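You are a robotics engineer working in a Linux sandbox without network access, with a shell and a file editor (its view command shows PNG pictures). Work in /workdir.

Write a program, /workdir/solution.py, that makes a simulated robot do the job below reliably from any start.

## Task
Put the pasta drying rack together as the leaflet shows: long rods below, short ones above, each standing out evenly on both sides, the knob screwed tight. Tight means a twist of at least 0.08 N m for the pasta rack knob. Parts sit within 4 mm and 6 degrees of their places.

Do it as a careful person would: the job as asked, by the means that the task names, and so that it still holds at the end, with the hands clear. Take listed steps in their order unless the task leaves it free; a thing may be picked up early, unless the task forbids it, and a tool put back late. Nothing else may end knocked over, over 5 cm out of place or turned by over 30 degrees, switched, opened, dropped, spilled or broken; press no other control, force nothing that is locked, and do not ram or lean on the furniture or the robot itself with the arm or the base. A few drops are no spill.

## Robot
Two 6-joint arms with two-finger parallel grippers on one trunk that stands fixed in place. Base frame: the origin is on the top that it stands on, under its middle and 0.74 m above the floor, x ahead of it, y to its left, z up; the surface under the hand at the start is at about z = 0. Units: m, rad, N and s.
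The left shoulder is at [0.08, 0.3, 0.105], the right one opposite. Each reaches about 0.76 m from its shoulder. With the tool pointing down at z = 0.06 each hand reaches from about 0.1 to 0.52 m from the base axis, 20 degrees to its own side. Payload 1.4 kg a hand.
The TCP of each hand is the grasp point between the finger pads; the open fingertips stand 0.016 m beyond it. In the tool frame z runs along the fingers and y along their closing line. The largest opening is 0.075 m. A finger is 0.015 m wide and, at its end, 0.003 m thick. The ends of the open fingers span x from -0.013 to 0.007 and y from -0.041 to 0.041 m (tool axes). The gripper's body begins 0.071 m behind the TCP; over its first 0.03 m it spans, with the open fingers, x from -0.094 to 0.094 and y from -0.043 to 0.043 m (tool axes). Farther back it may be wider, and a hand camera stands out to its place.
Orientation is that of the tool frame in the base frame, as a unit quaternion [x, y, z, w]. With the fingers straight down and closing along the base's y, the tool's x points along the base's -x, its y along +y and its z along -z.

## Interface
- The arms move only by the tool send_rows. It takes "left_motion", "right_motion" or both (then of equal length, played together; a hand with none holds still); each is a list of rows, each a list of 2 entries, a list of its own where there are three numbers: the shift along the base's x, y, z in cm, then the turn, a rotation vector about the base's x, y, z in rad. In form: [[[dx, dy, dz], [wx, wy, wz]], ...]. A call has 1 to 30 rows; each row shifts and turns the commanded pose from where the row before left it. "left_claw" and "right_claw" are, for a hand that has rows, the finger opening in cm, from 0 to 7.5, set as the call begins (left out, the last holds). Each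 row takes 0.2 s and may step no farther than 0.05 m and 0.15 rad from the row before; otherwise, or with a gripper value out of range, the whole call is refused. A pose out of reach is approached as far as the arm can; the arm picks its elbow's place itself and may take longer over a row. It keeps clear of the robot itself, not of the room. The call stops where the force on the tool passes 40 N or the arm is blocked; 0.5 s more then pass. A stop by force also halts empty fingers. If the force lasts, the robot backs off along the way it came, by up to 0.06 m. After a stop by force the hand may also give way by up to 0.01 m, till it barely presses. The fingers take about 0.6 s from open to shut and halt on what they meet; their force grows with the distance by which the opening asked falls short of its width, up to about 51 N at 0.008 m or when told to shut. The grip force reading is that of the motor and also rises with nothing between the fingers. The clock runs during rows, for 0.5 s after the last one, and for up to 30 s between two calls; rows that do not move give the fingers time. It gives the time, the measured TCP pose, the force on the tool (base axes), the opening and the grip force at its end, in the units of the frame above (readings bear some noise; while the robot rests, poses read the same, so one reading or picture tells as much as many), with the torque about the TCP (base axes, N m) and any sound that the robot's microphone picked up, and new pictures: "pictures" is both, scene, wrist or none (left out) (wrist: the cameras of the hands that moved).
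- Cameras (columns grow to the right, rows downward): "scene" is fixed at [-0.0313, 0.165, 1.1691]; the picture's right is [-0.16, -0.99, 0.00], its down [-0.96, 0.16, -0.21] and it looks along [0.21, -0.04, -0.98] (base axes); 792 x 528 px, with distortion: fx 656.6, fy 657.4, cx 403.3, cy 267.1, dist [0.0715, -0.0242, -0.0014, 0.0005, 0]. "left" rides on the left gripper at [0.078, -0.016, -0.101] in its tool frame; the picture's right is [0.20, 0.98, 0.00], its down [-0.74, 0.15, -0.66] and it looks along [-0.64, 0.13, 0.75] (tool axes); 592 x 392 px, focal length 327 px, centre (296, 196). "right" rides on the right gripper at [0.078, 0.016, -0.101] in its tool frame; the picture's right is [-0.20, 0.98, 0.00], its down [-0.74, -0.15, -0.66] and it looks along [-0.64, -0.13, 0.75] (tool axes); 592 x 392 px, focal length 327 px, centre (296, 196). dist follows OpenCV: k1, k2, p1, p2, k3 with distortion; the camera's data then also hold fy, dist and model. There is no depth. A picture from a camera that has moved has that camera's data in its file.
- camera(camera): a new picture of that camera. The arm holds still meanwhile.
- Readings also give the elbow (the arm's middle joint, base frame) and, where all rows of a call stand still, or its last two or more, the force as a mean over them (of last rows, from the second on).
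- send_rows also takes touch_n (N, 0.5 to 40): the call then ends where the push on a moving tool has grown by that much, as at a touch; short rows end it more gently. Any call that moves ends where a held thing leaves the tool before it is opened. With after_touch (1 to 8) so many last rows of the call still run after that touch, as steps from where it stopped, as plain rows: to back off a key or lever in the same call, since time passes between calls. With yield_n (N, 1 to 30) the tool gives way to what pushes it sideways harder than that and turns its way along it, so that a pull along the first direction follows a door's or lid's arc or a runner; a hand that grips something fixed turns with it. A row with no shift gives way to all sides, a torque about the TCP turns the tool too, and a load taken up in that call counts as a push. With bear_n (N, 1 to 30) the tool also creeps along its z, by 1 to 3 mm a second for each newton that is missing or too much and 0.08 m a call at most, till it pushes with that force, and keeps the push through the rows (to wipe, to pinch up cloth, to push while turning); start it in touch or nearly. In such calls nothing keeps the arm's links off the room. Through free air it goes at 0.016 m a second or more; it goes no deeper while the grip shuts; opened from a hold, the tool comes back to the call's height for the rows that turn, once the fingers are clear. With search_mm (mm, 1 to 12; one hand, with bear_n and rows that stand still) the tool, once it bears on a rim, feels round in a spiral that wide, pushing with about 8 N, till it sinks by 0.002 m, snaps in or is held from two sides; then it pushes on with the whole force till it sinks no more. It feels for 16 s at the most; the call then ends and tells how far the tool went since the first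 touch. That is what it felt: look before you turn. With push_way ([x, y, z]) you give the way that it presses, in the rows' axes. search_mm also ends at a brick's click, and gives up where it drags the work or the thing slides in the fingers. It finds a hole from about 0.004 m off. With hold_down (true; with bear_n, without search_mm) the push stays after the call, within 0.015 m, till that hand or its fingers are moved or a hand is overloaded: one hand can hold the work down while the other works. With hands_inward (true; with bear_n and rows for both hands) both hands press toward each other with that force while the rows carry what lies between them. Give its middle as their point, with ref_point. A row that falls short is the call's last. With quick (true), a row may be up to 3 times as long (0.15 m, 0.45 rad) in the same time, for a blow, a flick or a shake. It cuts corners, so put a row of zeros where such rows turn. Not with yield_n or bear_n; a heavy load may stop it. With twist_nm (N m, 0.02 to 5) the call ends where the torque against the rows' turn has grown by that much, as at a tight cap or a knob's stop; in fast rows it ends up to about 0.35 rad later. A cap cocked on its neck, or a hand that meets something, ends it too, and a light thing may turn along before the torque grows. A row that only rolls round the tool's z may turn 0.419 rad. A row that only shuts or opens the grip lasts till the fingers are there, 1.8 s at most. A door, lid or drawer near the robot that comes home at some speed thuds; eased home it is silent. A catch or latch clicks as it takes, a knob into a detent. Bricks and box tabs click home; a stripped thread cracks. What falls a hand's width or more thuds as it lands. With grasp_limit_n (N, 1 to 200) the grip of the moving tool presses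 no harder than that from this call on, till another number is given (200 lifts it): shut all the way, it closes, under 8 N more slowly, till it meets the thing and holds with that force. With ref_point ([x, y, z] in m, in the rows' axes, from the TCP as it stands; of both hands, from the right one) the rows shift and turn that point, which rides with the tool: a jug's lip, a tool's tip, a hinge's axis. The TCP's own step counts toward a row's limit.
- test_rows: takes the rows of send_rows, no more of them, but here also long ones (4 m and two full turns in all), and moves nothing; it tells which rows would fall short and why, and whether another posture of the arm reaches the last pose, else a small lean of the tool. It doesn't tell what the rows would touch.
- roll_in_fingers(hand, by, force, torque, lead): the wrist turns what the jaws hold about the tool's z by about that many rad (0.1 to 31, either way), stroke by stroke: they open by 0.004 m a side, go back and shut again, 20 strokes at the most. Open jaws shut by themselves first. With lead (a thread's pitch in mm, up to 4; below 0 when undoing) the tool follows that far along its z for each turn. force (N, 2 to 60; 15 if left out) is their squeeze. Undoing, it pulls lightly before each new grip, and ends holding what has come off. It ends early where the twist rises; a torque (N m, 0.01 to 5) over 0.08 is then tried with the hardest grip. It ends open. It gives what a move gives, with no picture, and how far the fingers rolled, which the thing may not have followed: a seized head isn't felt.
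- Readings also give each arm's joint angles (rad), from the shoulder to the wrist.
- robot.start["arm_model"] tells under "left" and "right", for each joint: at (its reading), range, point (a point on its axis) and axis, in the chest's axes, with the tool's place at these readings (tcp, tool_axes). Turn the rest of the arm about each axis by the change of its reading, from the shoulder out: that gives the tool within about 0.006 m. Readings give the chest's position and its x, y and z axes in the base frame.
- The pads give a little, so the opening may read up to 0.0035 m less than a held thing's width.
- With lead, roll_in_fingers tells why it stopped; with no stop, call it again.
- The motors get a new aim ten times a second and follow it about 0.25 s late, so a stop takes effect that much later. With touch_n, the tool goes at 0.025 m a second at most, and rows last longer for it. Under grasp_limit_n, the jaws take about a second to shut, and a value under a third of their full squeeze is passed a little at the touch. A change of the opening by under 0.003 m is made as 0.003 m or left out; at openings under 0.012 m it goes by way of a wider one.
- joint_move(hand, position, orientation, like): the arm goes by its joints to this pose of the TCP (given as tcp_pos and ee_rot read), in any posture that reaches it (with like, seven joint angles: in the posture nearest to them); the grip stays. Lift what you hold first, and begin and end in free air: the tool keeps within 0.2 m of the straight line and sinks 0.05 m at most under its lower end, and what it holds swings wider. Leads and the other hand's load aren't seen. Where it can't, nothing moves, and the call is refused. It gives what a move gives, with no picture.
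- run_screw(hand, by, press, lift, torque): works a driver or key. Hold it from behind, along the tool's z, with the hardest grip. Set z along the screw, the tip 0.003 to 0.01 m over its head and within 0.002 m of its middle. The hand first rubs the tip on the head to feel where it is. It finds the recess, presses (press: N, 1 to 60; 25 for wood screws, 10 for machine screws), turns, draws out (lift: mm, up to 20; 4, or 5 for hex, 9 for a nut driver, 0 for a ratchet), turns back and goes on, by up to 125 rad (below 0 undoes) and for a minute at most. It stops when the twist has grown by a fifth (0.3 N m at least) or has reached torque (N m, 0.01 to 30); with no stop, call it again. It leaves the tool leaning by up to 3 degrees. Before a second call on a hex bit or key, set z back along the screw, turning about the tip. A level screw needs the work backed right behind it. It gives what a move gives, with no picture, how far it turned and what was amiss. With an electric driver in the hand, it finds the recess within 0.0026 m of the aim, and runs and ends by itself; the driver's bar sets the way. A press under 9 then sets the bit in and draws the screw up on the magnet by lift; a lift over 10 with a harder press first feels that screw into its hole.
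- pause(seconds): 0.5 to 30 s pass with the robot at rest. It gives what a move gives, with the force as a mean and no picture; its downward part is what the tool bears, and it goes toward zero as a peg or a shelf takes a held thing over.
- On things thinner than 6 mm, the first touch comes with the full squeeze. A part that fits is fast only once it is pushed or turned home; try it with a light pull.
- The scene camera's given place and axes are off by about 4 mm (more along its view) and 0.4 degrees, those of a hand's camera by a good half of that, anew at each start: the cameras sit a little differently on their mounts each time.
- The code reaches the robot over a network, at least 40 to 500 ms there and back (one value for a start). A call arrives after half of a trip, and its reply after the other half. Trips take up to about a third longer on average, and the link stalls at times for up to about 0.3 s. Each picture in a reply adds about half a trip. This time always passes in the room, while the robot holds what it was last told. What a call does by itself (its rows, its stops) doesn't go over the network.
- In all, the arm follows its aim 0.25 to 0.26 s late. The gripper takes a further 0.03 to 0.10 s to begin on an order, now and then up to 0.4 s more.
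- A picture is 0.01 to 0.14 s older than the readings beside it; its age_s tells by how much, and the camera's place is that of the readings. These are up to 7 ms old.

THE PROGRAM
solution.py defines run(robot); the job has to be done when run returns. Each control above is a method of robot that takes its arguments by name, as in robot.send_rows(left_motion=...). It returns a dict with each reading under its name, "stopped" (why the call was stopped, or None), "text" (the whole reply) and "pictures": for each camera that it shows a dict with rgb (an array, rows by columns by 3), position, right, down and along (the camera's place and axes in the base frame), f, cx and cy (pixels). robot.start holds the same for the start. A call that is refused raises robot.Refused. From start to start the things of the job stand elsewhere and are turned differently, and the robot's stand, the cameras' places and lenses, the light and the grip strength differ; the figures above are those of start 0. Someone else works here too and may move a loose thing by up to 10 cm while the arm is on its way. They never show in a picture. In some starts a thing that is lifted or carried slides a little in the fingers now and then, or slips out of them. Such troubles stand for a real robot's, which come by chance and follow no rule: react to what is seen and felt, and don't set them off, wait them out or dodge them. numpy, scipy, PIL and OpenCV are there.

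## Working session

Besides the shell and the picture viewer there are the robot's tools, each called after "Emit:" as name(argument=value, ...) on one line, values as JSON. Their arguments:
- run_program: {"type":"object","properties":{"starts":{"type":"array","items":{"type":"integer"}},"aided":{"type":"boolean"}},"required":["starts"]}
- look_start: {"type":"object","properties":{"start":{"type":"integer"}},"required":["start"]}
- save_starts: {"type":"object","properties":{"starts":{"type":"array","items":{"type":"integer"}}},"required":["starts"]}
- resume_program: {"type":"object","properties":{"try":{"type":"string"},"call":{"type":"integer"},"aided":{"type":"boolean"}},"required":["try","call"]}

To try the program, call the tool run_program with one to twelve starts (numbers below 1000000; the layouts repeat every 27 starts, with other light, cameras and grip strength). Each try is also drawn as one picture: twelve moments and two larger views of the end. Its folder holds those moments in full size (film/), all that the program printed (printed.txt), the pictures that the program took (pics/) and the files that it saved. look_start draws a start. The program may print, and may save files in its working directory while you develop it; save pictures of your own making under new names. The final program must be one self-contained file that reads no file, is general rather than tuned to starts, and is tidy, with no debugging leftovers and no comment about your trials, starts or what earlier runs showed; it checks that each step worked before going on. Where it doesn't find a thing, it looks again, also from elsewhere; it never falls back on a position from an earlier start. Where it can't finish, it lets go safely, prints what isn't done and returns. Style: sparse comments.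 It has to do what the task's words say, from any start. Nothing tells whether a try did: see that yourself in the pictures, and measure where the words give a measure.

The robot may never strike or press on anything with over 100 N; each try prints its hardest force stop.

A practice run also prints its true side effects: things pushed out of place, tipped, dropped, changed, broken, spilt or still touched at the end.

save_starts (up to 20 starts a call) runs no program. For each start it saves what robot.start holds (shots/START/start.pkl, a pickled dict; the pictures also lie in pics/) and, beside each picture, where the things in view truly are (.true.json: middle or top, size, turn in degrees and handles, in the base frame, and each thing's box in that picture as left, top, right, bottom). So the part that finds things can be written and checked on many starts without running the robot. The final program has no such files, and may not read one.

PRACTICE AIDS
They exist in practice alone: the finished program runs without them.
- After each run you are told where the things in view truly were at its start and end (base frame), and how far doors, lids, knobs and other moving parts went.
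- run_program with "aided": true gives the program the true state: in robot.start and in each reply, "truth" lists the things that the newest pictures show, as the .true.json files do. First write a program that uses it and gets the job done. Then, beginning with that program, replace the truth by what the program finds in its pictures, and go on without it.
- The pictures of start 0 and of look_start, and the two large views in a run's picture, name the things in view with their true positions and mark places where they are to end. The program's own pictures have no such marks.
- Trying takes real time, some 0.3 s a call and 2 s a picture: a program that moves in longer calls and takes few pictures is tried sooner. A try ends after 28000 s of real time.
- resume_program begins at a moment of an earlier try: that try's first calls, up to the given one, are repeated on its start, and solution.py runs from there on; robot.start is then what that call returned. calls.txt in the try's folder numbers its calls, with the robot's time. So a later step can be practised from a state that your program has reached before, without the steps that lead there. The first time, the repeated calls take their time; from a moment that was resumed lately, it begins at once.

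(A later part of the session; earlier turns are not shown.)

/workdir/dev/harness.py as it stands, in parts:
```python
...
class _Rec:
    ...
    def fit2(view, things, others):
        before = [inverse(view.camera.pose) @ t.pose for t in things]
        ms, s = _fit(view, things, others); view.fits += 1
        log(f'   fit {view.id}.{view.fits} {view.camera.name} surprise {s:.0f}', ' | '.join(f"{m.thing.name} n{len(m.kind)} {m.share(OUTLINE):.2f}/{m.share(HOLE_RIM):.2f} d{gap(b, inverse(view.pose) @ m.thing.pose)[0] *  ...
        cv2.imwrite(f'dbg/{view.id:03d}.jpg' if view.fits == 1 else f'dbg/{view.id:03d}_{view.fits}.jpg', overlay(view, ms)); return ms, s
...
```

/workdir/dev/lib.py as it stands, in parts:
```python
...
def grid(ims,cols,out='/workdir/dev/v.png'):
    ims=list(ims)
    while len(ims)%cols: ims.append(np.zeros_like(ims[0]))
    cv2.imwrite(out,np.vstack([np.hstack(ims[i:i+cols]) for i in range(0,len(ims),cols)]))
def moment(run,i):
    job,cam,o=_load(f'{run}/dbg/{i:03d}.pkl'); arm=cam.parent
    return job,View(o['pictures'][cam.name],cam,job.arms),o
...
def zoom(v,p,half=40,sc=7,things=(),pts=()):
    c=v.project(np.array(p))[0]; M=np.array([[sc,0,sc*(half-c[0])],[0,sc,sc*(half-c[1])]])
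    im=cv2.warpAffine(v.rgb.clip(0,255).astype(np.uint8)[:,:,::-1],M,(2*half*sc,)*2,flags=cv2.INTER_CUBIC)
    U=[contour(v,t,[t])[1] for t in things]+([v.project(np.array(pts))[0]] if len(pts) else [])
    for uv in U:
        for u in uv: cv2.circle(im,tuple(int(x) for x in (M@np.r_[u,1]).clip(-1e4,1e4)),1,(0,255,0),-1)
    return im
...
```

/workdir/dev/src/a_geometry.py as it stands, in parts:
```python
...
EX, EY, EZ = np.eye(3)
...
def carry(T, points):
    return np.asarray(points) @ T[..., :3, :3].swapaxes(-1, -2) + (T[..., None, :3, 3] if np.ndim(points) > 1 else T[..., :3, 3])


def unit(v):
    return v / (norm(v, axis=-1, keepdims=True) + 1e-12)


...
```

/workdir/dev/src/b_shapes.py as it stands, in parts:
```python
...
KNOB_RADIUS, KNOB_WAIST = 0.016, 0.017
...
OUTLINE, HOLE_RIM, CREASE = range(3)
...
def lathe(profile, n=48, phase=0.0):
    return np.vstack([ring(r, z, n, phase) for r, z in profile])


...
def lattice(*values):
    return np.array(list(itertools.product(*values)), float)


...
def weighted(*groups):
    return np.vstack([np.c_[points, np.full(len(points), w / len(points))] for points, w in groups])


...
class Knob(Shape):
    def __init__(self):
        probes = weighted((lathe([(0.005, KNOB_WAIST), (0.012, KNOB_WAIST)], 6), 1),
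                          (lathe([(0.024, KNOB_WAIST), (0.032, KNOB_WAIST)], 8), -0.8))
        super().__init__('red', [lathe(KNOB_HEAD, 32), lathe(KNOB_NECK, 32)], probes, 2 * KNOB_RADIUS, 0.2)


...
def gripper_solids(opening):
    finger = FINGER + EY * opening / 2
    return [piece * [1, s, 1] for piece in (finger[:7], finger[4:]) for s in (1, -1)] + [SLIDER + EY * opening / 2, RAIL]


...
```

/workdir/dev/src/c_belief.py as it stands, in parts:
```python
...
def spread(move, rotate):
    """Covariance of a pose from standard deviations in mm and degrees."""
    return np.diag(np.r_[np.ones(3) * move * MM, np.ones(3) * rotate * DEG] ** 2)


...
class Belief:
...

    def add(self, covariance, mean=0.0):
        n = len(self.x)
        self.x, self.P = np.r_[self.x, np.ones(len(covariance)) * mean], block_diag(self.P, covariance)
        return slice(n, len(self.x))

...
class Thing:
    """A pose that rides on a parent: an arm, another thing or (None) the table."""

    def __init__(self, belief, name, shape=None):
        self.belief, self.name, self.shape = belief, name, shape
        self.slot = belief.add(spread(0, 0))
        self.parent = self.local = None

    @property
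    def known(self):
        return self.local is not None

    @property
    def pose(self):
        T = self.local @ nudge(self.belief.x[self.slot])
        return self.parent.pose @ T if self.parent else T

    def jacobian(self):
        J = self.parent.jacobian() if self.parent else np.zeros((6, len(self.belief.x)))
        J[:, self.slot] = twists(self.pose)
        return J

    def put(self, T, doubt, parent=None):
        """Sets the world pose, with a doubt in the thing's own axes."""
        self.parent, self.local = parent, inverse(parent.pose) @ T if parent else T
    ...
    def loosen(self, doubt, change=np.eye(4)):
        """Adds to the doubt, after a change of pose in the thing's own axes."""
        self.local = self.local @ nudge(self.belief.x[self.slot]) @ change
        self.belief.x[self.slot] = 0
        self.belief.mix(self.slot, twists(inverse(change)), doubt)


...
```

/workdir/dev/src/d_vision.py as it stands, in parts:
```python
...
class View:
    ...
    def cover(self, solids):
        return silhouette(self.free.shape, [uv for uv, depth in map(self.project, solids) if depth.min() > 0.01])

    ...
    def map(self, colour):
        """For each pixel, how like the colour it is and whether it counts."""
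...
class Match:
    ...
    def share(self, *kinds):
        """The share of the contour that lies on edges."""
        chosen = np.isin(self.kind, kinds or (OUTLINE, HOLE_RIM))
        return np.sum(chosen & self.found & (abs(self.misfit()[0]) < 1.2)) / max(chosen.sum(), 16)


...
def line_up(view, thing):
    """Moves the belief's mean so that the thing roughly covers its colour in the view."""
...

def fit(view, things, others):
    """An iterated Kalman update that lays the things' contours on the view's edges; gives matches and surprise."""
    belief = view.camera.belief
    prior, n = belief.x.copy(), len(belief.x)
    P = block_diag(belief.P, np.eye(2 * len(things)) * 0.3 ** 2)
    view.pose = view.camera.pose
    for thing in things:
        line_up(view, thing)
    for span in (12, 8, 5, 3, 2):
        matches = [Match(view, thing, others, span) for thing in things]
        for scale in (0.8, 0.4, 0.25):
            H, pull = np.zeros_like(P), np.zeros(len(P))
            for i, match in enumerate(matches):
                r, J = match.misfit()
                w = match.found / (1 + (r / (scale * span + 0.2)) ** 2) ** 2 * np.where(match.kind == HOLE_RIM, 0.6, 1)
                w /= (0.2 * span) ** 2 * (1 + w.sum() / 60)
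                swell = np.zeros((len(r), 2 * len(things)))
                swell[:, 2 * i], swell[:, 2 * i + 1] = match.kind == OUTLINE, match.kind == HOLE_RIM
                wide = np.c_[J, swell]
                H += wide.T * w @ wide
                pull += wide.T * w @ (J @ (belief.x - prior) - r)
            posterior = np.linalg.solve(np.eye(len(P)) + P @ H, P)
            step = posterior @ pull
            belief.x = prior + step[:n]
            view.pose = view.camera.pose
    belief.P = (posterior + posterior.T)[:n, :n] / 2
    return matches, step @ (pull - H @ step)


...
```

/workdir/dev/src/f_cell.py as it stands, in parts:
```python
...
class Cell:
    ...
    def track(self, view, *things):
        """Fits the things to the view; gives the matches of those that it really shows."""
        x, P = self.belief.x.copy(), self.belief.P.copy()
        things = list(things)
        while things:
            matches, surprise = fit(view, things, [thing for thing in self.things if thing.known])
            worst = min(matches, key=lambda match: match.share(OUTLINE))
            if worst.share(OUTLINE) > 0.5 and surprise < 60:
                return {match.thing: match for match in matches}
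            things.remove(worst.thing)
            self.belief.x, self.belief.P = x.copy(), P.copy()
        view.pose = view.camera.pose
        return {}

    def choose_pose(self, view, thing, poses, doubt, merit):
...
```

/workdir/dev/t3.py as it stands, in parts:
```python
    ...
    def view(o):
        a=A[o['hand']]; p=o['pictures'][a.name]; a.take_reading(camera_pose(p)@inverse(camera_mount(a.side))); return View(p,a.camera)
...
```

```bash
cd /workdir; cat dev/src/g_survey.py dev/src/h_hands.py dev/src/i_job.py; cat dev/mk.sh; cat dev/harness.py; cat dev/lib.py; cat dev/show.py
```

```text
# ---------------------------------------------------------------- finding the parts

TABLE = lattice(np.arange(0, 0.72, 0.006), np.arange(-0.8, 0.8, 0.006), [0])


def from_above(sight, _):
    return 2 * ramp(sight[:, 2], 0.8, 0.3)


class Bench(Cell):
    """The cell with the rack's parts, and how to find them."""

    def __init__(self, robot):
        super().__init__(robot)
        self.foot, self.post, self.knob = self.add('foot', Foot()), self.add('post', Post()), self.add('knob', Knob())
        self.rods = [self.add('long rod', Rod(LONG)) for _ in range(4)] + [self.add('short rod', Rod(SHORT)) for _ in range(3)]
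        self.rests = [self.add('long rods', Rest(LONG, 4)), self.add('short rods', Rest(SHORT, 3))]
        self.leaflet = self.add('leaflet', Leaflet())

    def survey(self):
        scenes = [self.picture()]
        for arm in self.arms:
            back = arm.posture(line(arm.pose, shift([-0.08, 0, 0.03]) @ arm.pose))
            arm.drive(np.vstack([back, np.linspace(back[-1], PARK, 20)]))
        scenes.append(self.picture())
        views = scenes + [view for arm in self.arms for view in self.calibrate(arm)]
        self.track(self.picture(), self.foot)
        for view in scenes:
            view.pose = self.scene_camera.pose
        middle = self.foot.pose[:3, 3]
        self.find(self.leaflet, views, middle + [0.25, 0.25, 0], least=0.62)
        for rest, rods, side in zip(self.rests, (self.rods[:4], self.rods[4:]), (1, -1)):
            self.find(rest, views, middle + 0.3 * side * EY)
            for rod, T in zip(rods, rest.pose @ rest.shape.seats):
                rod.put(T, level_doubt(T, rod.shape, [2, 2, 0.3], [0.1, 0.1, 0.4]), rest)
        self.find(self.post, views, middle + [0.2, -0.25, 0])
        self.find(self.knob, views, middle - 0.35 * EY)
        self.widen_bounds()

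    def widen_bounds(self):
        """The table is free as far out as things lie on it, and a little beyond."""
        spots = np.vstack([carry(thing.pose, thing.shape.solids[0]) for thing in self.things])
        self.bounds[0, 1:] = min(self.bounds[0, 1], -0.55, spots[:, 1].min() - 0.15), -1
        self.bounds[1, :2] = 0.72, max(self.bounds[1, 1], spots[:, 1].max() + 0.05)

    def find(self, thing, views, near, within=0.8, least=0.5):
        """Scans the views for the thing, and adds views of the likeliest unseen places until it shows."""
        shape, thing.local, thing.parent = thing.shape, None, None
        places = TABLE[norm((TABLE - near)[:, :2], axis=1) < within]
        hope = np.exp(-norm(places - near, axis=1) / 0.25)
        for _ in range(8):
            for view in views:
                view.blank([other for other in self.things if other.known])
            T, score = scan_table(views, shape, places)
            if score > least:
                return thing.put(T, level_doubt(T, shape, [10, 10, 0.2], [0.05, 0.05, 3]))
            seen = sum(sample(view.free, view.project(places)[0]) * (1 if view.camera.parent else 0.3) for view in views)
            hint = 3 * (norm((places - carry(T, shape.middle))[:, :2], axis=1) < 0.02) if score > 0.3 else 0
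            spot = places[np.argmax(hope * (1 + hint) / (seen + 0.3))]
            hope *= ramp(norm(places - spot, axis=1), -0.01, 0.2)
            views.append(self.look_at(spot + lathe([(0.06, 0), (0.15, 0)], 8), (0.3, 0.7), subjects=self.things, dislike=from_above))
        raise Setback(f'the {thing.name} cannot be found')

    def calibrate(self, arm, count=5):
        """Learns the arm's errors from unlike views of the foot; gives the last ones."""
        views, postures = [], []

        def dislike(sight, q):
            return from_above(sight, q) + sum(1.6 * np.exp(-norm(q - p, axis=1)) for p in postures)

        for _ in range(count + 4):
            if not self.foot.known:
                self.find(self.foot, [self.picture()], 0.25 * EX, 0.45, least=0.4)
            near = len(views) > 1
            rim = carry(self.foot.pose, lathe([(0.02, FOOT_HEIGHT), (0.06 if near else 0.1, FOOT_HEIGHT)], 8))
            view = self.look_at(rim, (0.18 if near else 0.25, 0.55), arm, subjects=[self.foot], dislike=dislike)
            postures.append(arm.joints)
            if self.track_foot(view):
                views.append(view)
            else:
                self.foot.local = None
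            if len(views) == count:
                return views[-2:]
        raise Setback('the foot is not where it was seen')

    def track_foot(self, view):
        match = self.track(view, self.foot).get(self.foot)
        if not match:
            self.foot.loosen(spread([30, 30, 0], 0))
            match = self.track(view, self.foot).get(self.foot)
        if match and match.share(HOLE_RIM) < 0.6 and np.sum(match.kind == HOLE_RIM) > 12:
            shares = []
            for _ in range(36):
                shares.append(Match(view, self.foot, [], 2).share(HOLE_RIM))
                self.foot.loosen(spread(0, 0), turn(Z, 5 * DEG))
            self.foot.loosen(spread(0, [0, 0, 8]), turn(Z, 5 * DEG * np.argmax(shares)))
            match = self.track(view, self.foot).get(self.foot)
        return match


# ---------------------------------------------------------------- handling the parts

def hand_pose(place, heading, tilt):
    """Fingers down, then tilted toward the heading, which points away from the hand's camera."""
    return shift(place) @ turn(Z, heading) @ turn(Y, np.pi - tilt)


class Hands(Bench):
    """Taking hold of parts, showing them to the other hand's camera and letting them go."""

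    def grip(self, arm, thing, G):
        """Takes hold of the thing, with the hand at pose G in the thing's axes."""
        self.move(arm, arm.posture(slide(Z, 0.06) @ thing.pose @ G), opening=OPEN)
        for height in (0.03, 0):
            if not self.track(self.picture(arm), thing):
                raise Setback(f'the {thing.name} is not where it was seen')
            arm.glide(slide(Z, height) @ thing.pose @ G, opening=OPEN if height else thing.shape.width + 0.026)
            arm.settle(slide(Z, height) @ thing.pose @ G, 0.0012)
        arm.send([arm.aim] * 4, 0)
        if abs(arm.opening - thing.shape.width) > 0.005:
            raise Setback(f'the hand missed the {thing.name}')
        thing.put(thing.pose, spread(1.5, 1.5), arm)
        arm.held, arm.busy = thing, True

    def relative_doubt(self, thing, other, point):
        J = (twists(shift(-point)) @ (thing.jacobian() - other.jacobian()))[:3]
        return J @ self.belief.P @ J.T


class Job(Hands):
    pass
#!/bin/bash
cd /workdir; cat dev/src/*.py dev/harness.py $1 > solution.py; python -m pyflakes solution.py 2>/dev/null | grep -v "_time\|_tb\|redefinition" ; python -c "import solution"


# ================================================================ DEV HARNESS
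import pickle as _pk, time as _time, os as _os, traceback as _tb
np.set_printoptions(precision=4, suppress=True, linewidth=200)
class _Pick(_pk.Pickler):
    def persistent_id(s, o):
        if isinstance(o, _Rec): return 'ROBOT'
        if isinstance(o, type) and globals().get(o.__name__) is o and o.__module__ == Thing.__module__: return o.__name__
class _Unpick(_pk.Unpickler):
    def persistent_load(s, n): return _G.get('robot') if n == 'ROBOT' else globals()[n]
def _save(name, o):
    with open(name, 'wb') as f: _Pick(f, 2).dump(o)
def _load(name): return _Unpick(open(name, 'rb')).load()
_G = dict(n=0, pic=0, t=0, truth=None)
class _Rec:
    def __init__(s, r): s.r = r; s.start = r.start; s.Refused = r.Refused; _G['robot'] = s; _G['truth'] = r.start.get('truth')
    def __getattr__(s, name):
        def f(**k):
            o = getattr(s.r, name)(**k); _G['n'] += 1; _G['t'] = o.get('time_s', _G['t']); _G['last'] = o
            if o.get('truth'): _G['truth'] = o['truth']
            odd = {a: b for a, b in o.items() if b is not None and a not in ('text', 'truth', 'pictures', 'time_s') and not a.startswith(('left_', 'right_', 'chest')) and 'joints allow' not in a}
            if odd and name != 'camera': log('  !!', odd)
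            return o
        return f
def log(*a):
    with open('log.txt', 'a') as f: print(f"[{_G['n']} {_G['t']:.0f}s]", *a, file=f)
def overlay(view, matches, sc=2):
    im = cv2.resize(np.clip(view.rgb, 0, 255).astype(np.uint8)[:, :, ::-1], None, fx=sc, fy=sc, interpolation=cv2.INTER_CUBIC)
    for m in matches:
        uv = view.project(carry(m.thing.pose, m.points))[0]; r = m.misfit()[0]
        for u, ok in zip(uv, m.found & (abs(r) < 1.2)):
            cv2.circle(im, tuple(int(c) for c in np.round(((u.clip(-999, 9999) + 0.5) * sc - 0.5) * 8)), 8 if sc > 1 else 4, (0, 255, 0) if ok else (255, 0, 255), -1, cv2.LINE_AA, 3)
    return im
def _instrument():
    global fit
    _fit, _picture = fit, Cell.picture
    def picture(self, arm=None):
        v = _picture(self, arm); _G['pic'] += 1; v.id = _G['pic']; v.fits = 0
        _os.makedirs('dbg', exist_ok=True); _save(f'dbg/{v.id:03d}.pkl', (self, v.camera, _G['last']))
        cv2.imwrite(f'dbg/{v.id:03d}.jpg', overlay(v, [], 1)); return v
    def fit2(view, things, others):
        before = [inverse(view.camera.pose) @ t.pose for t in things]
        ms, s = _fit(view, things, others); view.fits += 1
        log(f'   fit {view.id}.{view.fits} {view.camera.name} surprise {s:.0f}', ' | '.join(f"{m.thing.name} n{len(m.kind)} {m.share(OUTLINE):.2f}/{m.share(HOLE_RIM):.2f} d{gap(b, inverse(view.pose) @ m.thing.pose)[0] * 1e3:.1f}" for m, b in zip(ms, before)))
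        cv2.imwrite(f'dbg/{view.id:03d}.jpg' if view.fits == 1 else f'dbg/{view.id:03d}_{view.fits}.jpg', overlay(view, ms)); return ms, s
    fit, Cell.picture = fit2, picture
def checkpoint(job, name):
    _save(f"ck_{name}.pkl", job); log('CHECKPOINT', name)
def truth(name):
    return [(t['centre'], t['yaw'], t['tilt']) for t in _G['truth'] or [] if t['name'].endswith(name)]
def restore(robot, path):
    _instrument(); _Rec(robot); b = _load('/workdir/runs/' + path + '.pkl'); b = b[0] if isinstance(b, tuple) else b; b.__class__ = Job
    for a in b.arms: a.note(robot.start)
    return b
def pp(T): return np.round(np.r_[T[:3, 3] * 1e3, spin_of(T) / DEG], 1)
def trace_settle():
    _send = Arm.send
    def send(s, aims, *a, **k):
        before = s.read.copy(); r = _send(s, aims, *a, **k)
        log('      send', s.name[0], len(aims), 'lead', np.round((joints_for(s.side, aims[-2]) - before) * 1e3, 1), 'rest', np.round((joints_for(s.side, aims[-1]) - before) * 1e3, 1), 'went', np.round((s.read - before) * 1e3, 1)); return r
    Arm.send = send
import glob,pickle,sys,os,json,time
os.environ['OPENBLAS_NUM_THREADS']='1'
for f in sorted(glob.glob('/workdir/dev/src/*.py'))+['/workdir/dev/harness.py']: exec(compile(open(f).read(),f,'exec'))
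log=print
def grid(ims,cols,out='/workdir/dev/v.png'):
    ims=list(ims)
    while len(ims)%cols: ims.append(np.zeros_like(ims[0]))
    cv2.imwrite(out,np.vstack([np.hstack(ims[i:i+cols]) for i in range(0,len(ims),cols)]))
def moment(run,i):
    job,cam,o=_load(f'{run}/dbg/{i:03d}.pkl'); arm=cam.parent
    return job,View(o['pictures'][cam.name],cam,job.arms),o
class Fake:
    def __init__(s,n): s.start=pickle.load(open(f'/workdir/shots/{n}/start.pkl','rb'))
def old_view(b,run,i):
    """replays picture i of an old run into bench b"""
    job,cam,o=_load(f'{run}/dbg/{i:03d}.pkl')
    for a,c in zip(b.arms,job.arms): a.take_reading(c.read); a.trail=c.trail; a.terms=a.error_terms(a.read,a.trail); a.opening=c.opening
    arm={a.name:a for a in b.arms}.get(cam.name)
    return View(o['pictures'][cam.name],arm.camera if arm else b.scene_camera,b.arms),o
def truths(s):
    th={}
    for f in glob.glob(f'/workdir/shots/{s}/pics/*.true.json'):
        for t in json.load(open(f))['things']: th[(t['name'],tuple(t['centre']))]=t
    if s==3: th[1]=dict(name='leaflet',centre=[0.651,0.392,0],yaw=-94)
    if s==26: th[1]=dict(name='leaflet',centre=[0.66,0.40,0],yaw=-90)
    return list(th.values())
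def layout(s,cls=None):
    """a job with everything at its true place"""
    b=(cls or Job)(Fake(s)); th=truths(s); g=lambda n:[t for t in th if t['name'].endswith(n)]
    P=lambda t,d=0:shift(np.array(t['centre'])*[1,1,0])@turn(Z,(t['yaw']+d)*DEG); z=spread(1,0.3)
    b.foot.put(P(g('foot')[0]),z); b.knob.put(P(g('knob')[0]),z); b.post.put(P(g('post')[0],41)@b.post.shape.resting,z)
    b.leaflet.put(P(g('leaflet')[0],90)@slide(X,-0.0965),z)
    for rest,rods,n in zip(b.rests,(b.rods[:4],b.rods[4:]),('long drying rod','short drying rod')):
        rest.put(P(sorted(g(n),key=lambda t:t['centre'][0])[1]),z)
        for rod,T in zip(rods,rest.pose@rest.shape.seats): rod.put(T,z,rest)
    b.widen_bounds()
    for a in b.arms: a.take_reading(PARK.astype(float))
    return b
def zoom(v,p,half=40,sc=7,things=(),pts=()):
    c=v.project(np.array(p))[0]; M=np.array([[sc,0,sc*(half-c[0])],[0,sc,sc*(half-c[1])]])
    im=cv2.warpAffine(v.rgb.clip(0,255).astype(np.uint8)[:,:,::-1],M,(2*half*sc,)*2,flags=cv2.INTER_CUBIC)
    U=[contour(v,t,[t])[1] for t in things]+([v.project(np.array(pts))[0]] if len(pts) else [])
    for uv in U:
        for u in uv: cv2.circle(im,tuple(int(x) for x in (M@np.r_[u,1]).clip(-1e4,1e4)),1,(0,255,0),-1)
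    return im
def assemble(b,n=7):
    z=spread(1,0.3); b.post.put(b.foot.pose@slide(Z,FOOT_HEIGHT),z,b.foot)
    for rod,H in list(zip(b.rods,HOLES))[:n]: rod.put(b.post.pose@H,z,b.post)
import sys,cv2,numpy as np
# show.py run cols scale ids...
run,cols,sc=sys.argv[1],int(sys.argv[2]),float(sys.argv[3]); ims=[]
for i in sys.argv[4:]:
    r=run
    if ':' in i: r,i=i.split(':'); r=run+r
    a=i.split('.'); im=cv2.imread(f'runs/{r}/dbg/{int(a[0]):03d}'+('_'+a[1] if len(a)>1 and a[1]!='1' else '')+'.jpg')
    im=cv2.resize(im,(int(592*sc),int(392*sc)),interpolation=cv2.INTER_AREA); cv2.putText(im,r[4:]+' '+i,(4,16),0,0.5,(0,255,255),1); ims.append(im)
while len(ims)%cols: ims.append(np.zeros_like(ims[0]))
cv2.imwrite('dev/v.png',np.vstack([np.hstack(ims[i:i+cols]) for i in range(0,len(ims),cols)]))
```

```bash
cd /workdir; for f in x2 x3 x4 x5 x6; do echo "#### $f"; cat dev/$f.py; done; echo '### t19'; cat dev/t19.py
```

```text
#### x2
def run(robot):
    b=restore(robot,'011_start18/ck_survey'); L,R=b.arms; post=b.post; foot=b.foot
    pts=carry(post.pose,on_axis(*np.linspace(-0.02,0.24,8)))
    v=b.look_at(pts,(0.2,0.45),R,subjects=[post],dislike=from_above)
    M=shift(post.shape.middle)
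    hyp=[post.pose@M@turn(X,f)@turn(Z,r)@inverse(M) for f in (0,np.pi) for r in np.arange(4)*np.pi/4]
    log('merit',b.choose_pose(v,post,hyp,([10,10,0.2],[0.1,0.1,3]),lambda m:m.share(HOLE_RIM)+m.share(OUTLINE)),pp(post.pose))
    if post.pose[2,0]>0: post.loosen(spread(0,0),turn(Z,np.pi))
    G=slide(Z,0.14)@turn(Y,np.pi/2)@slide(Z,-0.004)
    b.grip(R,post,G); log('open',R.opening,R.force)
    R.glide(slide(Z,0.08)@R.pose); b.track(b.picture(R),post); log('in hand',pp(inverse(R.pose)@post.pose@G),R.force)
    b.track_foot(b.look_at(carry(foot.pose,lathe([(0.06,0.03)],8)),(0.2,0.4),L,subjects=[foot],dislike=from_above))
    Gh=lambda: inverse(post.pose)@R.pose
    yaw=max((0,np.pi),key=lambda y:joint_room(R.posture(foot.pose@slide(Z,0.06)@turn(Z,y)@G)))
    goal=lambda h: foot.pose@slide(Z,FOOT_HEIGHT+h)@turn(Z,yaw)
    b.move(R,R.posture(goal(0.06)@Gh())); R.glide(goal(0.034)@Gh())
    sights=[]; tip=on_axis(-TENON_LENGTH)[0]
    for k in range(3):
        pts=carry(foot.pose,np.vstack([lathe([(0.018,0.03),(0.018,0.06)],4),on_axis(0.09,0.12)]))
        v=b.look_at(pts,(0.13,0.35),L,subjects=[foot,post],dislike=lambda s,q:3*abs(s[:,2]-0.5)+sum(2*(s@p)**2 for p in sights[-1:]))
        sights.append(unit(v.pose[:3,3]-pts.mean(0)))
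        for j in range(2):
            b.track(v,post,foot); log('rel',pp(inverse(goal(0.03)@shift(tip))@post.pose@shift(tip)),np.sqrt(np.linalg.eigvalsh(b.relative_doubt(post,foot,carry(post.pose,tip))))*1e3,sights[-1])
            if j: break
            R.settle(goal(0.03)@Gh(),0.0005,carry(inverse(Gh()),tip)); v=b.picture(L)
    R.settle(goal(0.03)@Gh(),0.0005,carry(inverse(Gh()),tip))
    checkpoint(b,'over')
    for h in (0.018,0.008,0,-0.01,-0.02,-0.03,0):
        R.glide(goal(h)@Gh(),0.2); log(h,pp(inverse(goal(0))@post.pose),R.force); b.picture(L)
    R.send([R.aim]*4,OPEN); post.put(goal(0),spread([0.3,0.3,2],0.7),foot); R.held=None; R.busy=False
    R.glide(R.pose@slide(Z,-0.06)); foot.loosen(spread([1,1,0],[0,0,1])); b.track(b.picture(L),post,foot); log(pp(inverse(goal(0))@post.pose))
    checkpoint(b,'post')
#### x3
def run(robot):
    b=restore(robot,'013_start18/ck_seen'); L,R=b.arms; post=b.post; foot=b.foot
    post.loosen(spread(0,0),slide(Z,-0.0028))
    rod=max(b.rods[:4],key=lambda r:r.pose[0,3])
    if rod.pose[1,2]>0: rod.loosen(spread(0,0),turn(X,np.pi))
    G=slide(Z,-0.115)@turn(Y,np.pi/2)@slide(Z,-0.004)
    b.grip(L,rod,G); log('open',L.opening)
    b.picture(L)
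    for k in range(4):
        L.glide(slide(Z,0.02)@L.pose); b.track(b.picture(L),rod); b.picture(); log('in hand',pp(inverse(L.pose)@rod.pose@G),L.opening,pp(rod.pose),truth('long drying rod')[-1:])
    checkpoint(b,'rod')
    trace_settle(); T=L.pose
    for d in ([0,0,0.003],[0.002,0,0],[0,0,-0.002],[-0.001,0,0.001]):
        T=shift(d)@T; L.settle(T,0.0005,carry(inverse(G),[0,0,0.15])); log(pp(inverse(T@inverse(G)@slide(Z,0.15))@L.pose@inverse(G)@slide(Z,0.15)))
    b.picture(); log(pp(rod.pose),truth('long drying rod')[-1:])
#### x4
def run(robot):
    b=restore(robot,'015_start18/ck_rod'); L,R=b.arms; post=b.post; foot=b.foot; rod=L.held
    Gh=lambda: inverse(rod.pose)@L.pose
    opts=[HOLES[0]@turn(X,f)@turn(Z,r) for f in (0,np.pi) for r in np.arange(0,360,15)*DEG]
    H=min(opts,key=lambda H:gap(post.pose@H,rod.pose)[1])
    goal=lambda d: post.pose@H@slide(Z,d-0.15-POST_FLAT)
    b.move(L,L.posture(goal(-0.04)@Gh())); L.glide(goal(-0.008)@Gh()); tip=on_axis(0.15)[0]
    rod.loosen(spread(0.5,0.5))
    sights=[]
    for k in range(3):
        pts=np.vstack([carry(rod.pose,on_axis(0.15,0.13,0.1,0.05)),carry(post.pose,on_axis(0.04,0.08,0.12))]); ax=rod.pose[:3,2]
        v=b.look_at(pts,(0.13,0.35),R,subjects=[foot,rod],dislike=lambda s,q:1.5*(s@ax)**2+sum(3*(unit(np.cross(s,ax))@p)**2 for p in sights[-1:]))
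        sights.append(unit(np.cross(v.pose[:3,3]-pts[0],ax)))
        b.track(v,post,foot,rod); log('rel',pp(inverse(goal(-0.008)@shift(tip))@rod.pose@shift(tip)),np.sqrt(np.linalg.eigvalsh(b.relative_doubt(rod,post,carry(rod.pose,tip))))*1e3,sights[-1])
        L.settle(goal(-0.008)@Gh(),0.0008,carry(inverse(Gh()),tip))
    checkpoint(b,'front')
    for d in (0.002,0.01,0.02,0.035,0.06,0.09,0.13,0.167):
        L.glide(goal(d)@Gh(),0.15); b.picture(R); log(d,pp(inverse(goal(d)@slide(Z,0.167-d))@rod.pose@slide(Z,0.167-d)),L.force,truth('post'),[t for t in truth('long drying rod') if t[0][2]>0.03])
    checkpoint(b,'in')
    L.send([L.aim]*4,0.04); L.held=None; L.glide(slide(Z,0.05)@L.pose); b.picture(R); log(truth('post'),[t for t in truth('long drying rod') if t[0][2]>0.03])
#### x5
def run(robot):
    b=restore(robot,'017_start18/dbg/002'); L,R=b.arms; post=b.post; foot=b.foot; knob=b.knob
    R.aim=chain(-1,R.read)[6]; knob.shape=Knob(); knob.loosen(spread([4,4,0],0))
    G=hand_pose([0,0,KNOB_WAIST],-15*DEG,45*DEG)@slide(Z,-0.003)
    b.grip(R,knob,G); log('open',R.opening)
    R.glide(slide(Z,0.08)@R.pose); b.track(b.picture(R),knob); log('in hand',pp(inverse(R.pose)@knob.pose@G))
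    Gh=lambda: inverse(knob.pose)@R.pose
    ys=np.arange(0,360,5)*DEG; ok=joint_room(R.posture(post.pose@slide(Z,POST_LENGTH+0.02)@turn(Z,ys)@G)); yaw=ys[ok.argmax()]; log(ok.max())
    goal=lambda h,y=0: post.pose@slide(Z,POST_LENGTH+h)@turn(Z,yaw+y)
    b.move(R,R.posture(goal(0.035)@Gh())); R.glide(goal(0.018)@Gh())
    R.claim=np.vstack(R.balls(R.posture(goal(0.01,np.arange(-45,46,15)*DEG)@Gh())))
    sights=[]
    for k in range(3):
        pts=carry(post.pose,lathe([(0.018,z) for z in (0.17,0.2,0.236,0.25,0.28)],4))
        v=b.look_at(pts,(0.13,0.35),L,subjects=[knob,post],dislike=lambda s,q:3*abs(s[:,2]-0.1)+sum(2*(s@p)**2 for p in sights[-1:]))
        sights.append(unit(v.pose[:3,3]-pts.mean(0)))
        b.track(v,post,knob); log('rel',pp(inverse(goal(0.018))@knob.pose),np.sqrt(np.linalg.eigvalsh(b.relative_doubt(knob,post,knob.pose[:3,3])))*1e3,sights[-1])
        R.settle(goal(0.018)@Gh(),0.0007,inverse(Gh())[:3,3])
    b.track(b.picture(R),post,knob); log('rel',pp(inverse(goal(0.018))@knob.pose))
    checkpoint(b,'over')
    for h in (0.012,0.008,0.004):
        R.glide(goal(h)@Gh(),0.2); b.picture(L); log(h,pp(inverse(goal(0))@knob.pose),R.force,truth('knob'),truth('post'))
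    checkpoint(b,'on')
    def orbit(a,c,h,**k): R.drive(R.posture(goal(h,np.linspace(a,c,30)*DEG)@Gh()),0.8,**k)
    orbit(0,-35,0.004); b.picture(L); log(pp(inverse(goal(0))@knob.pose),R.force,truth('knob'),truth('post'))
    for i in range(8):
        h=(inverse(goal(0))@knob.pose)[2,3]
        R.send([R.aim]*1,0.046); orbit(-35,35,h); R.send([R.aim]*2,0); orbit(35,-35,h-0.002); b.picture(L); log(pp(inverse(goal(0))@knob.pose),R.force,truth('knob'),truth('post'))
    checkpoint(b,'turned')
#### x6
def run(robot):
    b=restore(robot,'017_start18/dbg/002'); L,R=b.arms; post=b.post; foot=b.foot; knob=b.knob
    R.aim=chain(-1,R.read)[6]; R.send([R.aim]*3,OPEN)
    knob.put(shift([0.522,-0.42,0]),spread(3,3))
    sights=[]
    for k in range(6):
        pts=carry(knob.pose,lathe([(0.03,z) for z in (0,0.03)],4))
        v=b.look_at(pts,(0.13,0.35),R,subjects=[knob],dislike=lambda s,q:sum(2*np.maximum(s@p,0)**4 for p in sights))
        sights.append(unit(v.pose[:3,3]-pts.mean(0))); log(sights[-1],[t for t in _G['truth'] if 'knob' in t['name']])
    checkpoint(b,'lying')
    # turn and drag the rack
    ys=np.arange(8)*np.pi/4; Gs=turn(Z,ys)@hand_pose([0,0,0.2],0,75*DEG); G=Gs[joint_room(R.posture(post.pose@turn(Z,0.4)@Gs)).argmax()]
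    b.move(R,R.posture(post.pose@G@slide(Z,-0.06))); b.track(b.picture(R),post); R.glide(post.pose@G); R.send([R.aim],0)
    R.drive(R.posture(slide(X,np.linspace(0,0.07,30))@post.pose@turn(Z,np.linspace(0,0.8,30))@G),0.5); b.picture(); log(R.force,truth('post'),truth('foot'))
    R.send([R.aim],OPEN); R.glide(R.pose@slide(Z,-0.06)); b.picture()
### t19
exec(open('dev/lib.py').read())
S=[]
for run,i in (('019',2),('019',3),('019',4),('019',5),('019',6),('019',7),('019',11),('017',2),('012',4)):
    b,v,o=moment(f'runs/{run}_start18',i); b.knob.shape=Knob(); b.knob.loosen(spread(2,2)); fit(v,[b.knob],[]); S.append((b,v))
def score(p,show=False):
    global KNOB_HEAD,KNOB_NECK
    p=np.array(p)*MM; KNOB_HEAD=[(p[1],p[2]),(0.016,p[3]),(0.016,p[4]),(p[5],p[6])]; KNOB_NECK=[(p[0],0),(p[1],p[2])]; t=[];ims=[]
    for b,v in S:
        x,P=b.belief.x.copy(),b.belief.P.copy(); b.knob.shape=Knob(); b.belief.P[b.knob.slot,b.knob.slot]+=spread(0.8,1.5)
        m=fit(v,[b.knob],[])[0][0]; r=m.misfit()[0]; t.append(np.mean(np.where(m.found,np.minimum((r-np.median(r))**2,1.5),1.5)))
        if show: ims.append(zoom(v,carry(b.knob.pose,[0,0,.015]),64,3,[b.knob])); print(len(r),m.share(),np.median(r),t[-1])
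        b.belief.x,b.belief.P=x,P
    if show: grid(ims,5)
    return np.mean(t)
p=np.array([13,12,5,10,24,11.5,31.]); best=score(p); print(best)
for step in (0.6,0.3):
    for k in range(7):
        for d in (step,-step):
            while True:
                q=p+d*np.eye(7)[k]; s=score(q)
                if s>=best: break
                p,best=q,s
    print(p,best)
score(p,True)
```

View /workdir/start0/pics/000_scene.png

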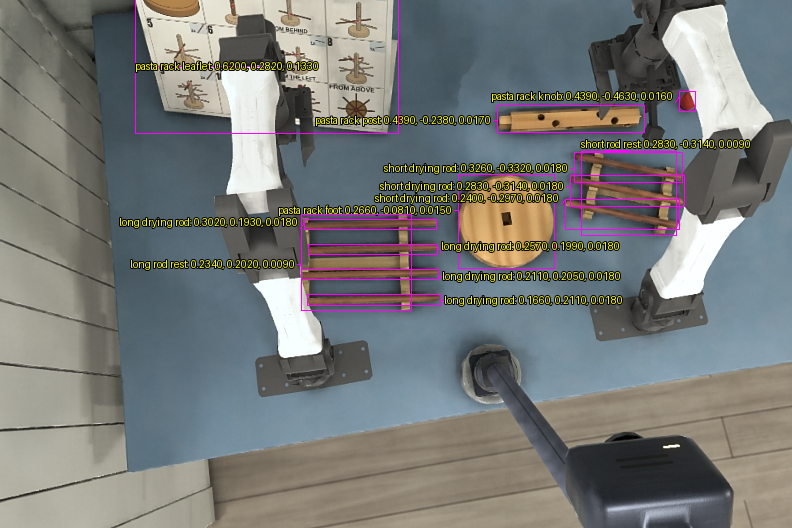

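```bash
cd /workdir; python - <<'E'
import re
def sub(f,a,b):
    s=open(f).read(); assert a in s,(f,a); open(f,'w').write(s.replace(a,b))
sub('dev/src/b_shapes.py','''        probes = weighted((lathe([(0.005, KNOB_WAIST), (0.012, KNOB_WAIST)], 6), 1),
                          (lathe([(0.024, KNOB_WAIST), (0.032, KNOB_WAIST)], 8), -0.8))
''','''        rays = unit(np.delete(lattice(*[(-1, 0, 1)] * 3), 13, 0))
        probes = weighted((0.012 * rays + KNOB_WAIST * EZ, 1.1), (0.027 * rays + KNOB_WAIST * EZ, -0.8))
''')
sub('dev/src/d_vision.py','''def fit(view, things, others):''','''def fit(view, things, others, rough):''')
sub('dev/src/d_vision.py','''    for thing in things:
        line_up(view, thing)
''','''    for thing in things * rough:
        line_up(view, thing)
''')
sub('dev/src/f_cell.py','''        x, P = self.belief.x.copy(), self.belief.P.copy()
        things = list(things)
        while things:
            matches, surprise = fit(view, things, [thing for thing in self.things if thing.known])
            worst = min(matches, key=lambda match: match.share(OUTLINE))
            if worst.share(OUTLINE) > 0.5 and surprise < 60:
                return {match.thing: match for match in matches}
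            things.remove(worst.thing)
            self.belief.x, self.belief.P = x.copy(), P.copy()
        view.pose = view.camera.pose
        return {}
''','''        before, things = self.belief.state, list(things)

        def attempt(rough):
            self.belief.state = before
            matches, surprise = fit(view, things, [thing for thing in self.things if thing.known], rough)
            return sum(match.share() for match in matches) - surprise / 200, matches, surprise, self.belief.state

        while things:
            _, matches, surprise, self.belief.state = max(map(attempt, (True, False)), key=lambda result: result[0])
            view.pose = view.camera.pose
            worst = min(matches, key=lambda match: match.share(OUTLINE))
            if worst.share(OUTLINE) > 0.5 and surprise < 60:
                return {match.thing: match for match in matches}
            things.remove(worst.thing)
        self.belief.state = before
        view.pose = view.camera.pose
        return {}
''')
sub('dev/src/f_cell.py','''        x, P = self.belief.x.copy(), self.belief.P.copy()

        def attempt(T):
            self.belief.x, self.belief.P = x.copy(), P.copy()
''','''        before = self.belief.state

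        def attempt(T):
            self.belief.state = before
''')
sub('dev/src/c_belief.py','''    def add(self, covariance, mean=0.0):''','''    @property
    def state(self):
        return self.x.copy(), self.P.copy()

    @state.setter
    def state(self, state):
        self.x, self.P = (part.copy() for part in state)

    def add(self, covariance, mean=0.0):''')
sub('dev/harness.py','def fit2(view, things, others):','def fit2(view, things, others, rough):')
sub('dev/harness.py','_fit(view, things, others);','_fit(view, things, others, rough);')
E
cat > dev/sub.py <<'E'
def sub(f,a,b):
    import glob
    f=f if '/' in f else glob.glob(f'/workdir/dev/src/{f}_*.py')[0]
    s=open(f).read(); assert s.count(a)==1,(f,s.count(a),a); open(f,'w').write(s.replace(a,b))
E
cat > dev/t20.py <<'E'
exec(open('dev/lib.py').read())
ims=[]
for run,i in (('019',2),('019',3),('019',4),('019',5),('019',6),('019',7),('019',11),('017',2),('012',4)):
    b,v,o=moment(f'runs/{run}_start18',i); b.knob.shape=Knob(); b.knob.loosen(spread(2,2)); t=time.time(); m=b.track(v,b.knob); print(run,i,[round(x.share(),2) for x in m.values()],time.time()-t)
    ims.append(zoom(v,carry(b.knob.pose,[0,0,.005]),64,3,[b.knob]))
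grid(ims,5)
E
python dev/t20.py
```

```text
019 2 [np.float64(1.0)] 0.11633729934692383
019 3 [np.float64(0.77)] 0.11548590660095215
019 4 [np.float64(0.73)] 0.11956143379211426
019 5 [np.float64(1.0)] 0.11235499382019043
019 6 [np.float64(0.93)] 0.11400866508483887
019 7 [np.float64(0.75)] 0.11889243125915527
019 11 [np.float64(0.61)] 0.11350131034851074
017 2 [np.float64(0.94)] 0.10330772399902344
012 4 [np.float64(1.0)] 0.09388184547424316
```

View /workdir/dev/v.png

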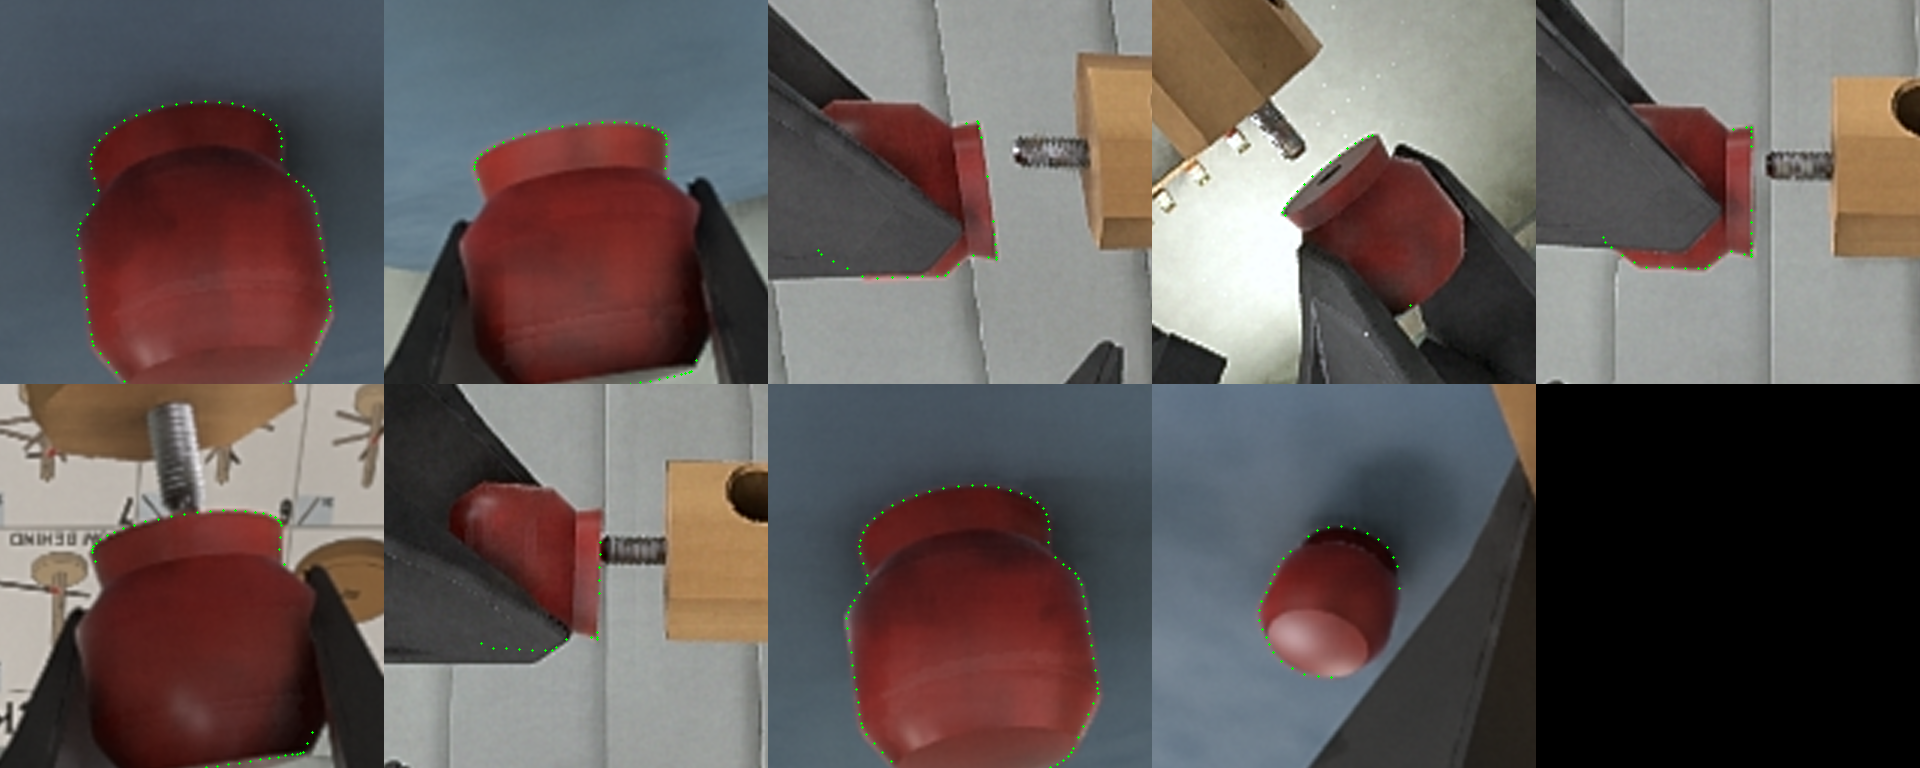

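```bash
cd /workdir; cat > dev/t21.py <<'E'
exec(open('dev/lib.py').read())
ims=[]
for run,i in (('019',4),('019',5),('019',6),('019',7),('016',1),('016',2),('013',8),('013',10)):
    try: b,v,o=moment(f'runs/{run}_start18',i)
    except Exception as e: print(run,i,e); continue
    a=[a for a in b.arms if a.held] or b.arms; a=a[0]
    P=np.vstack([np.linspace(p,q,12) for s in gripper_solids(a.opening)[:4] for p in s for q in s])
    m=v.cover(carry(a.pose,s) for s in gripper_solids(a.opening)); e=m-cv2.erode(m,np.ones((2,2),np.uint8)); v.rgb[e>0]=(0,255,0)
    ims.append(zoom(v,carry(a.pose,[0,0,-.01]),96,2))
grid(ims,4)
E
python dev/t21.py
```

```text
(no output)
```

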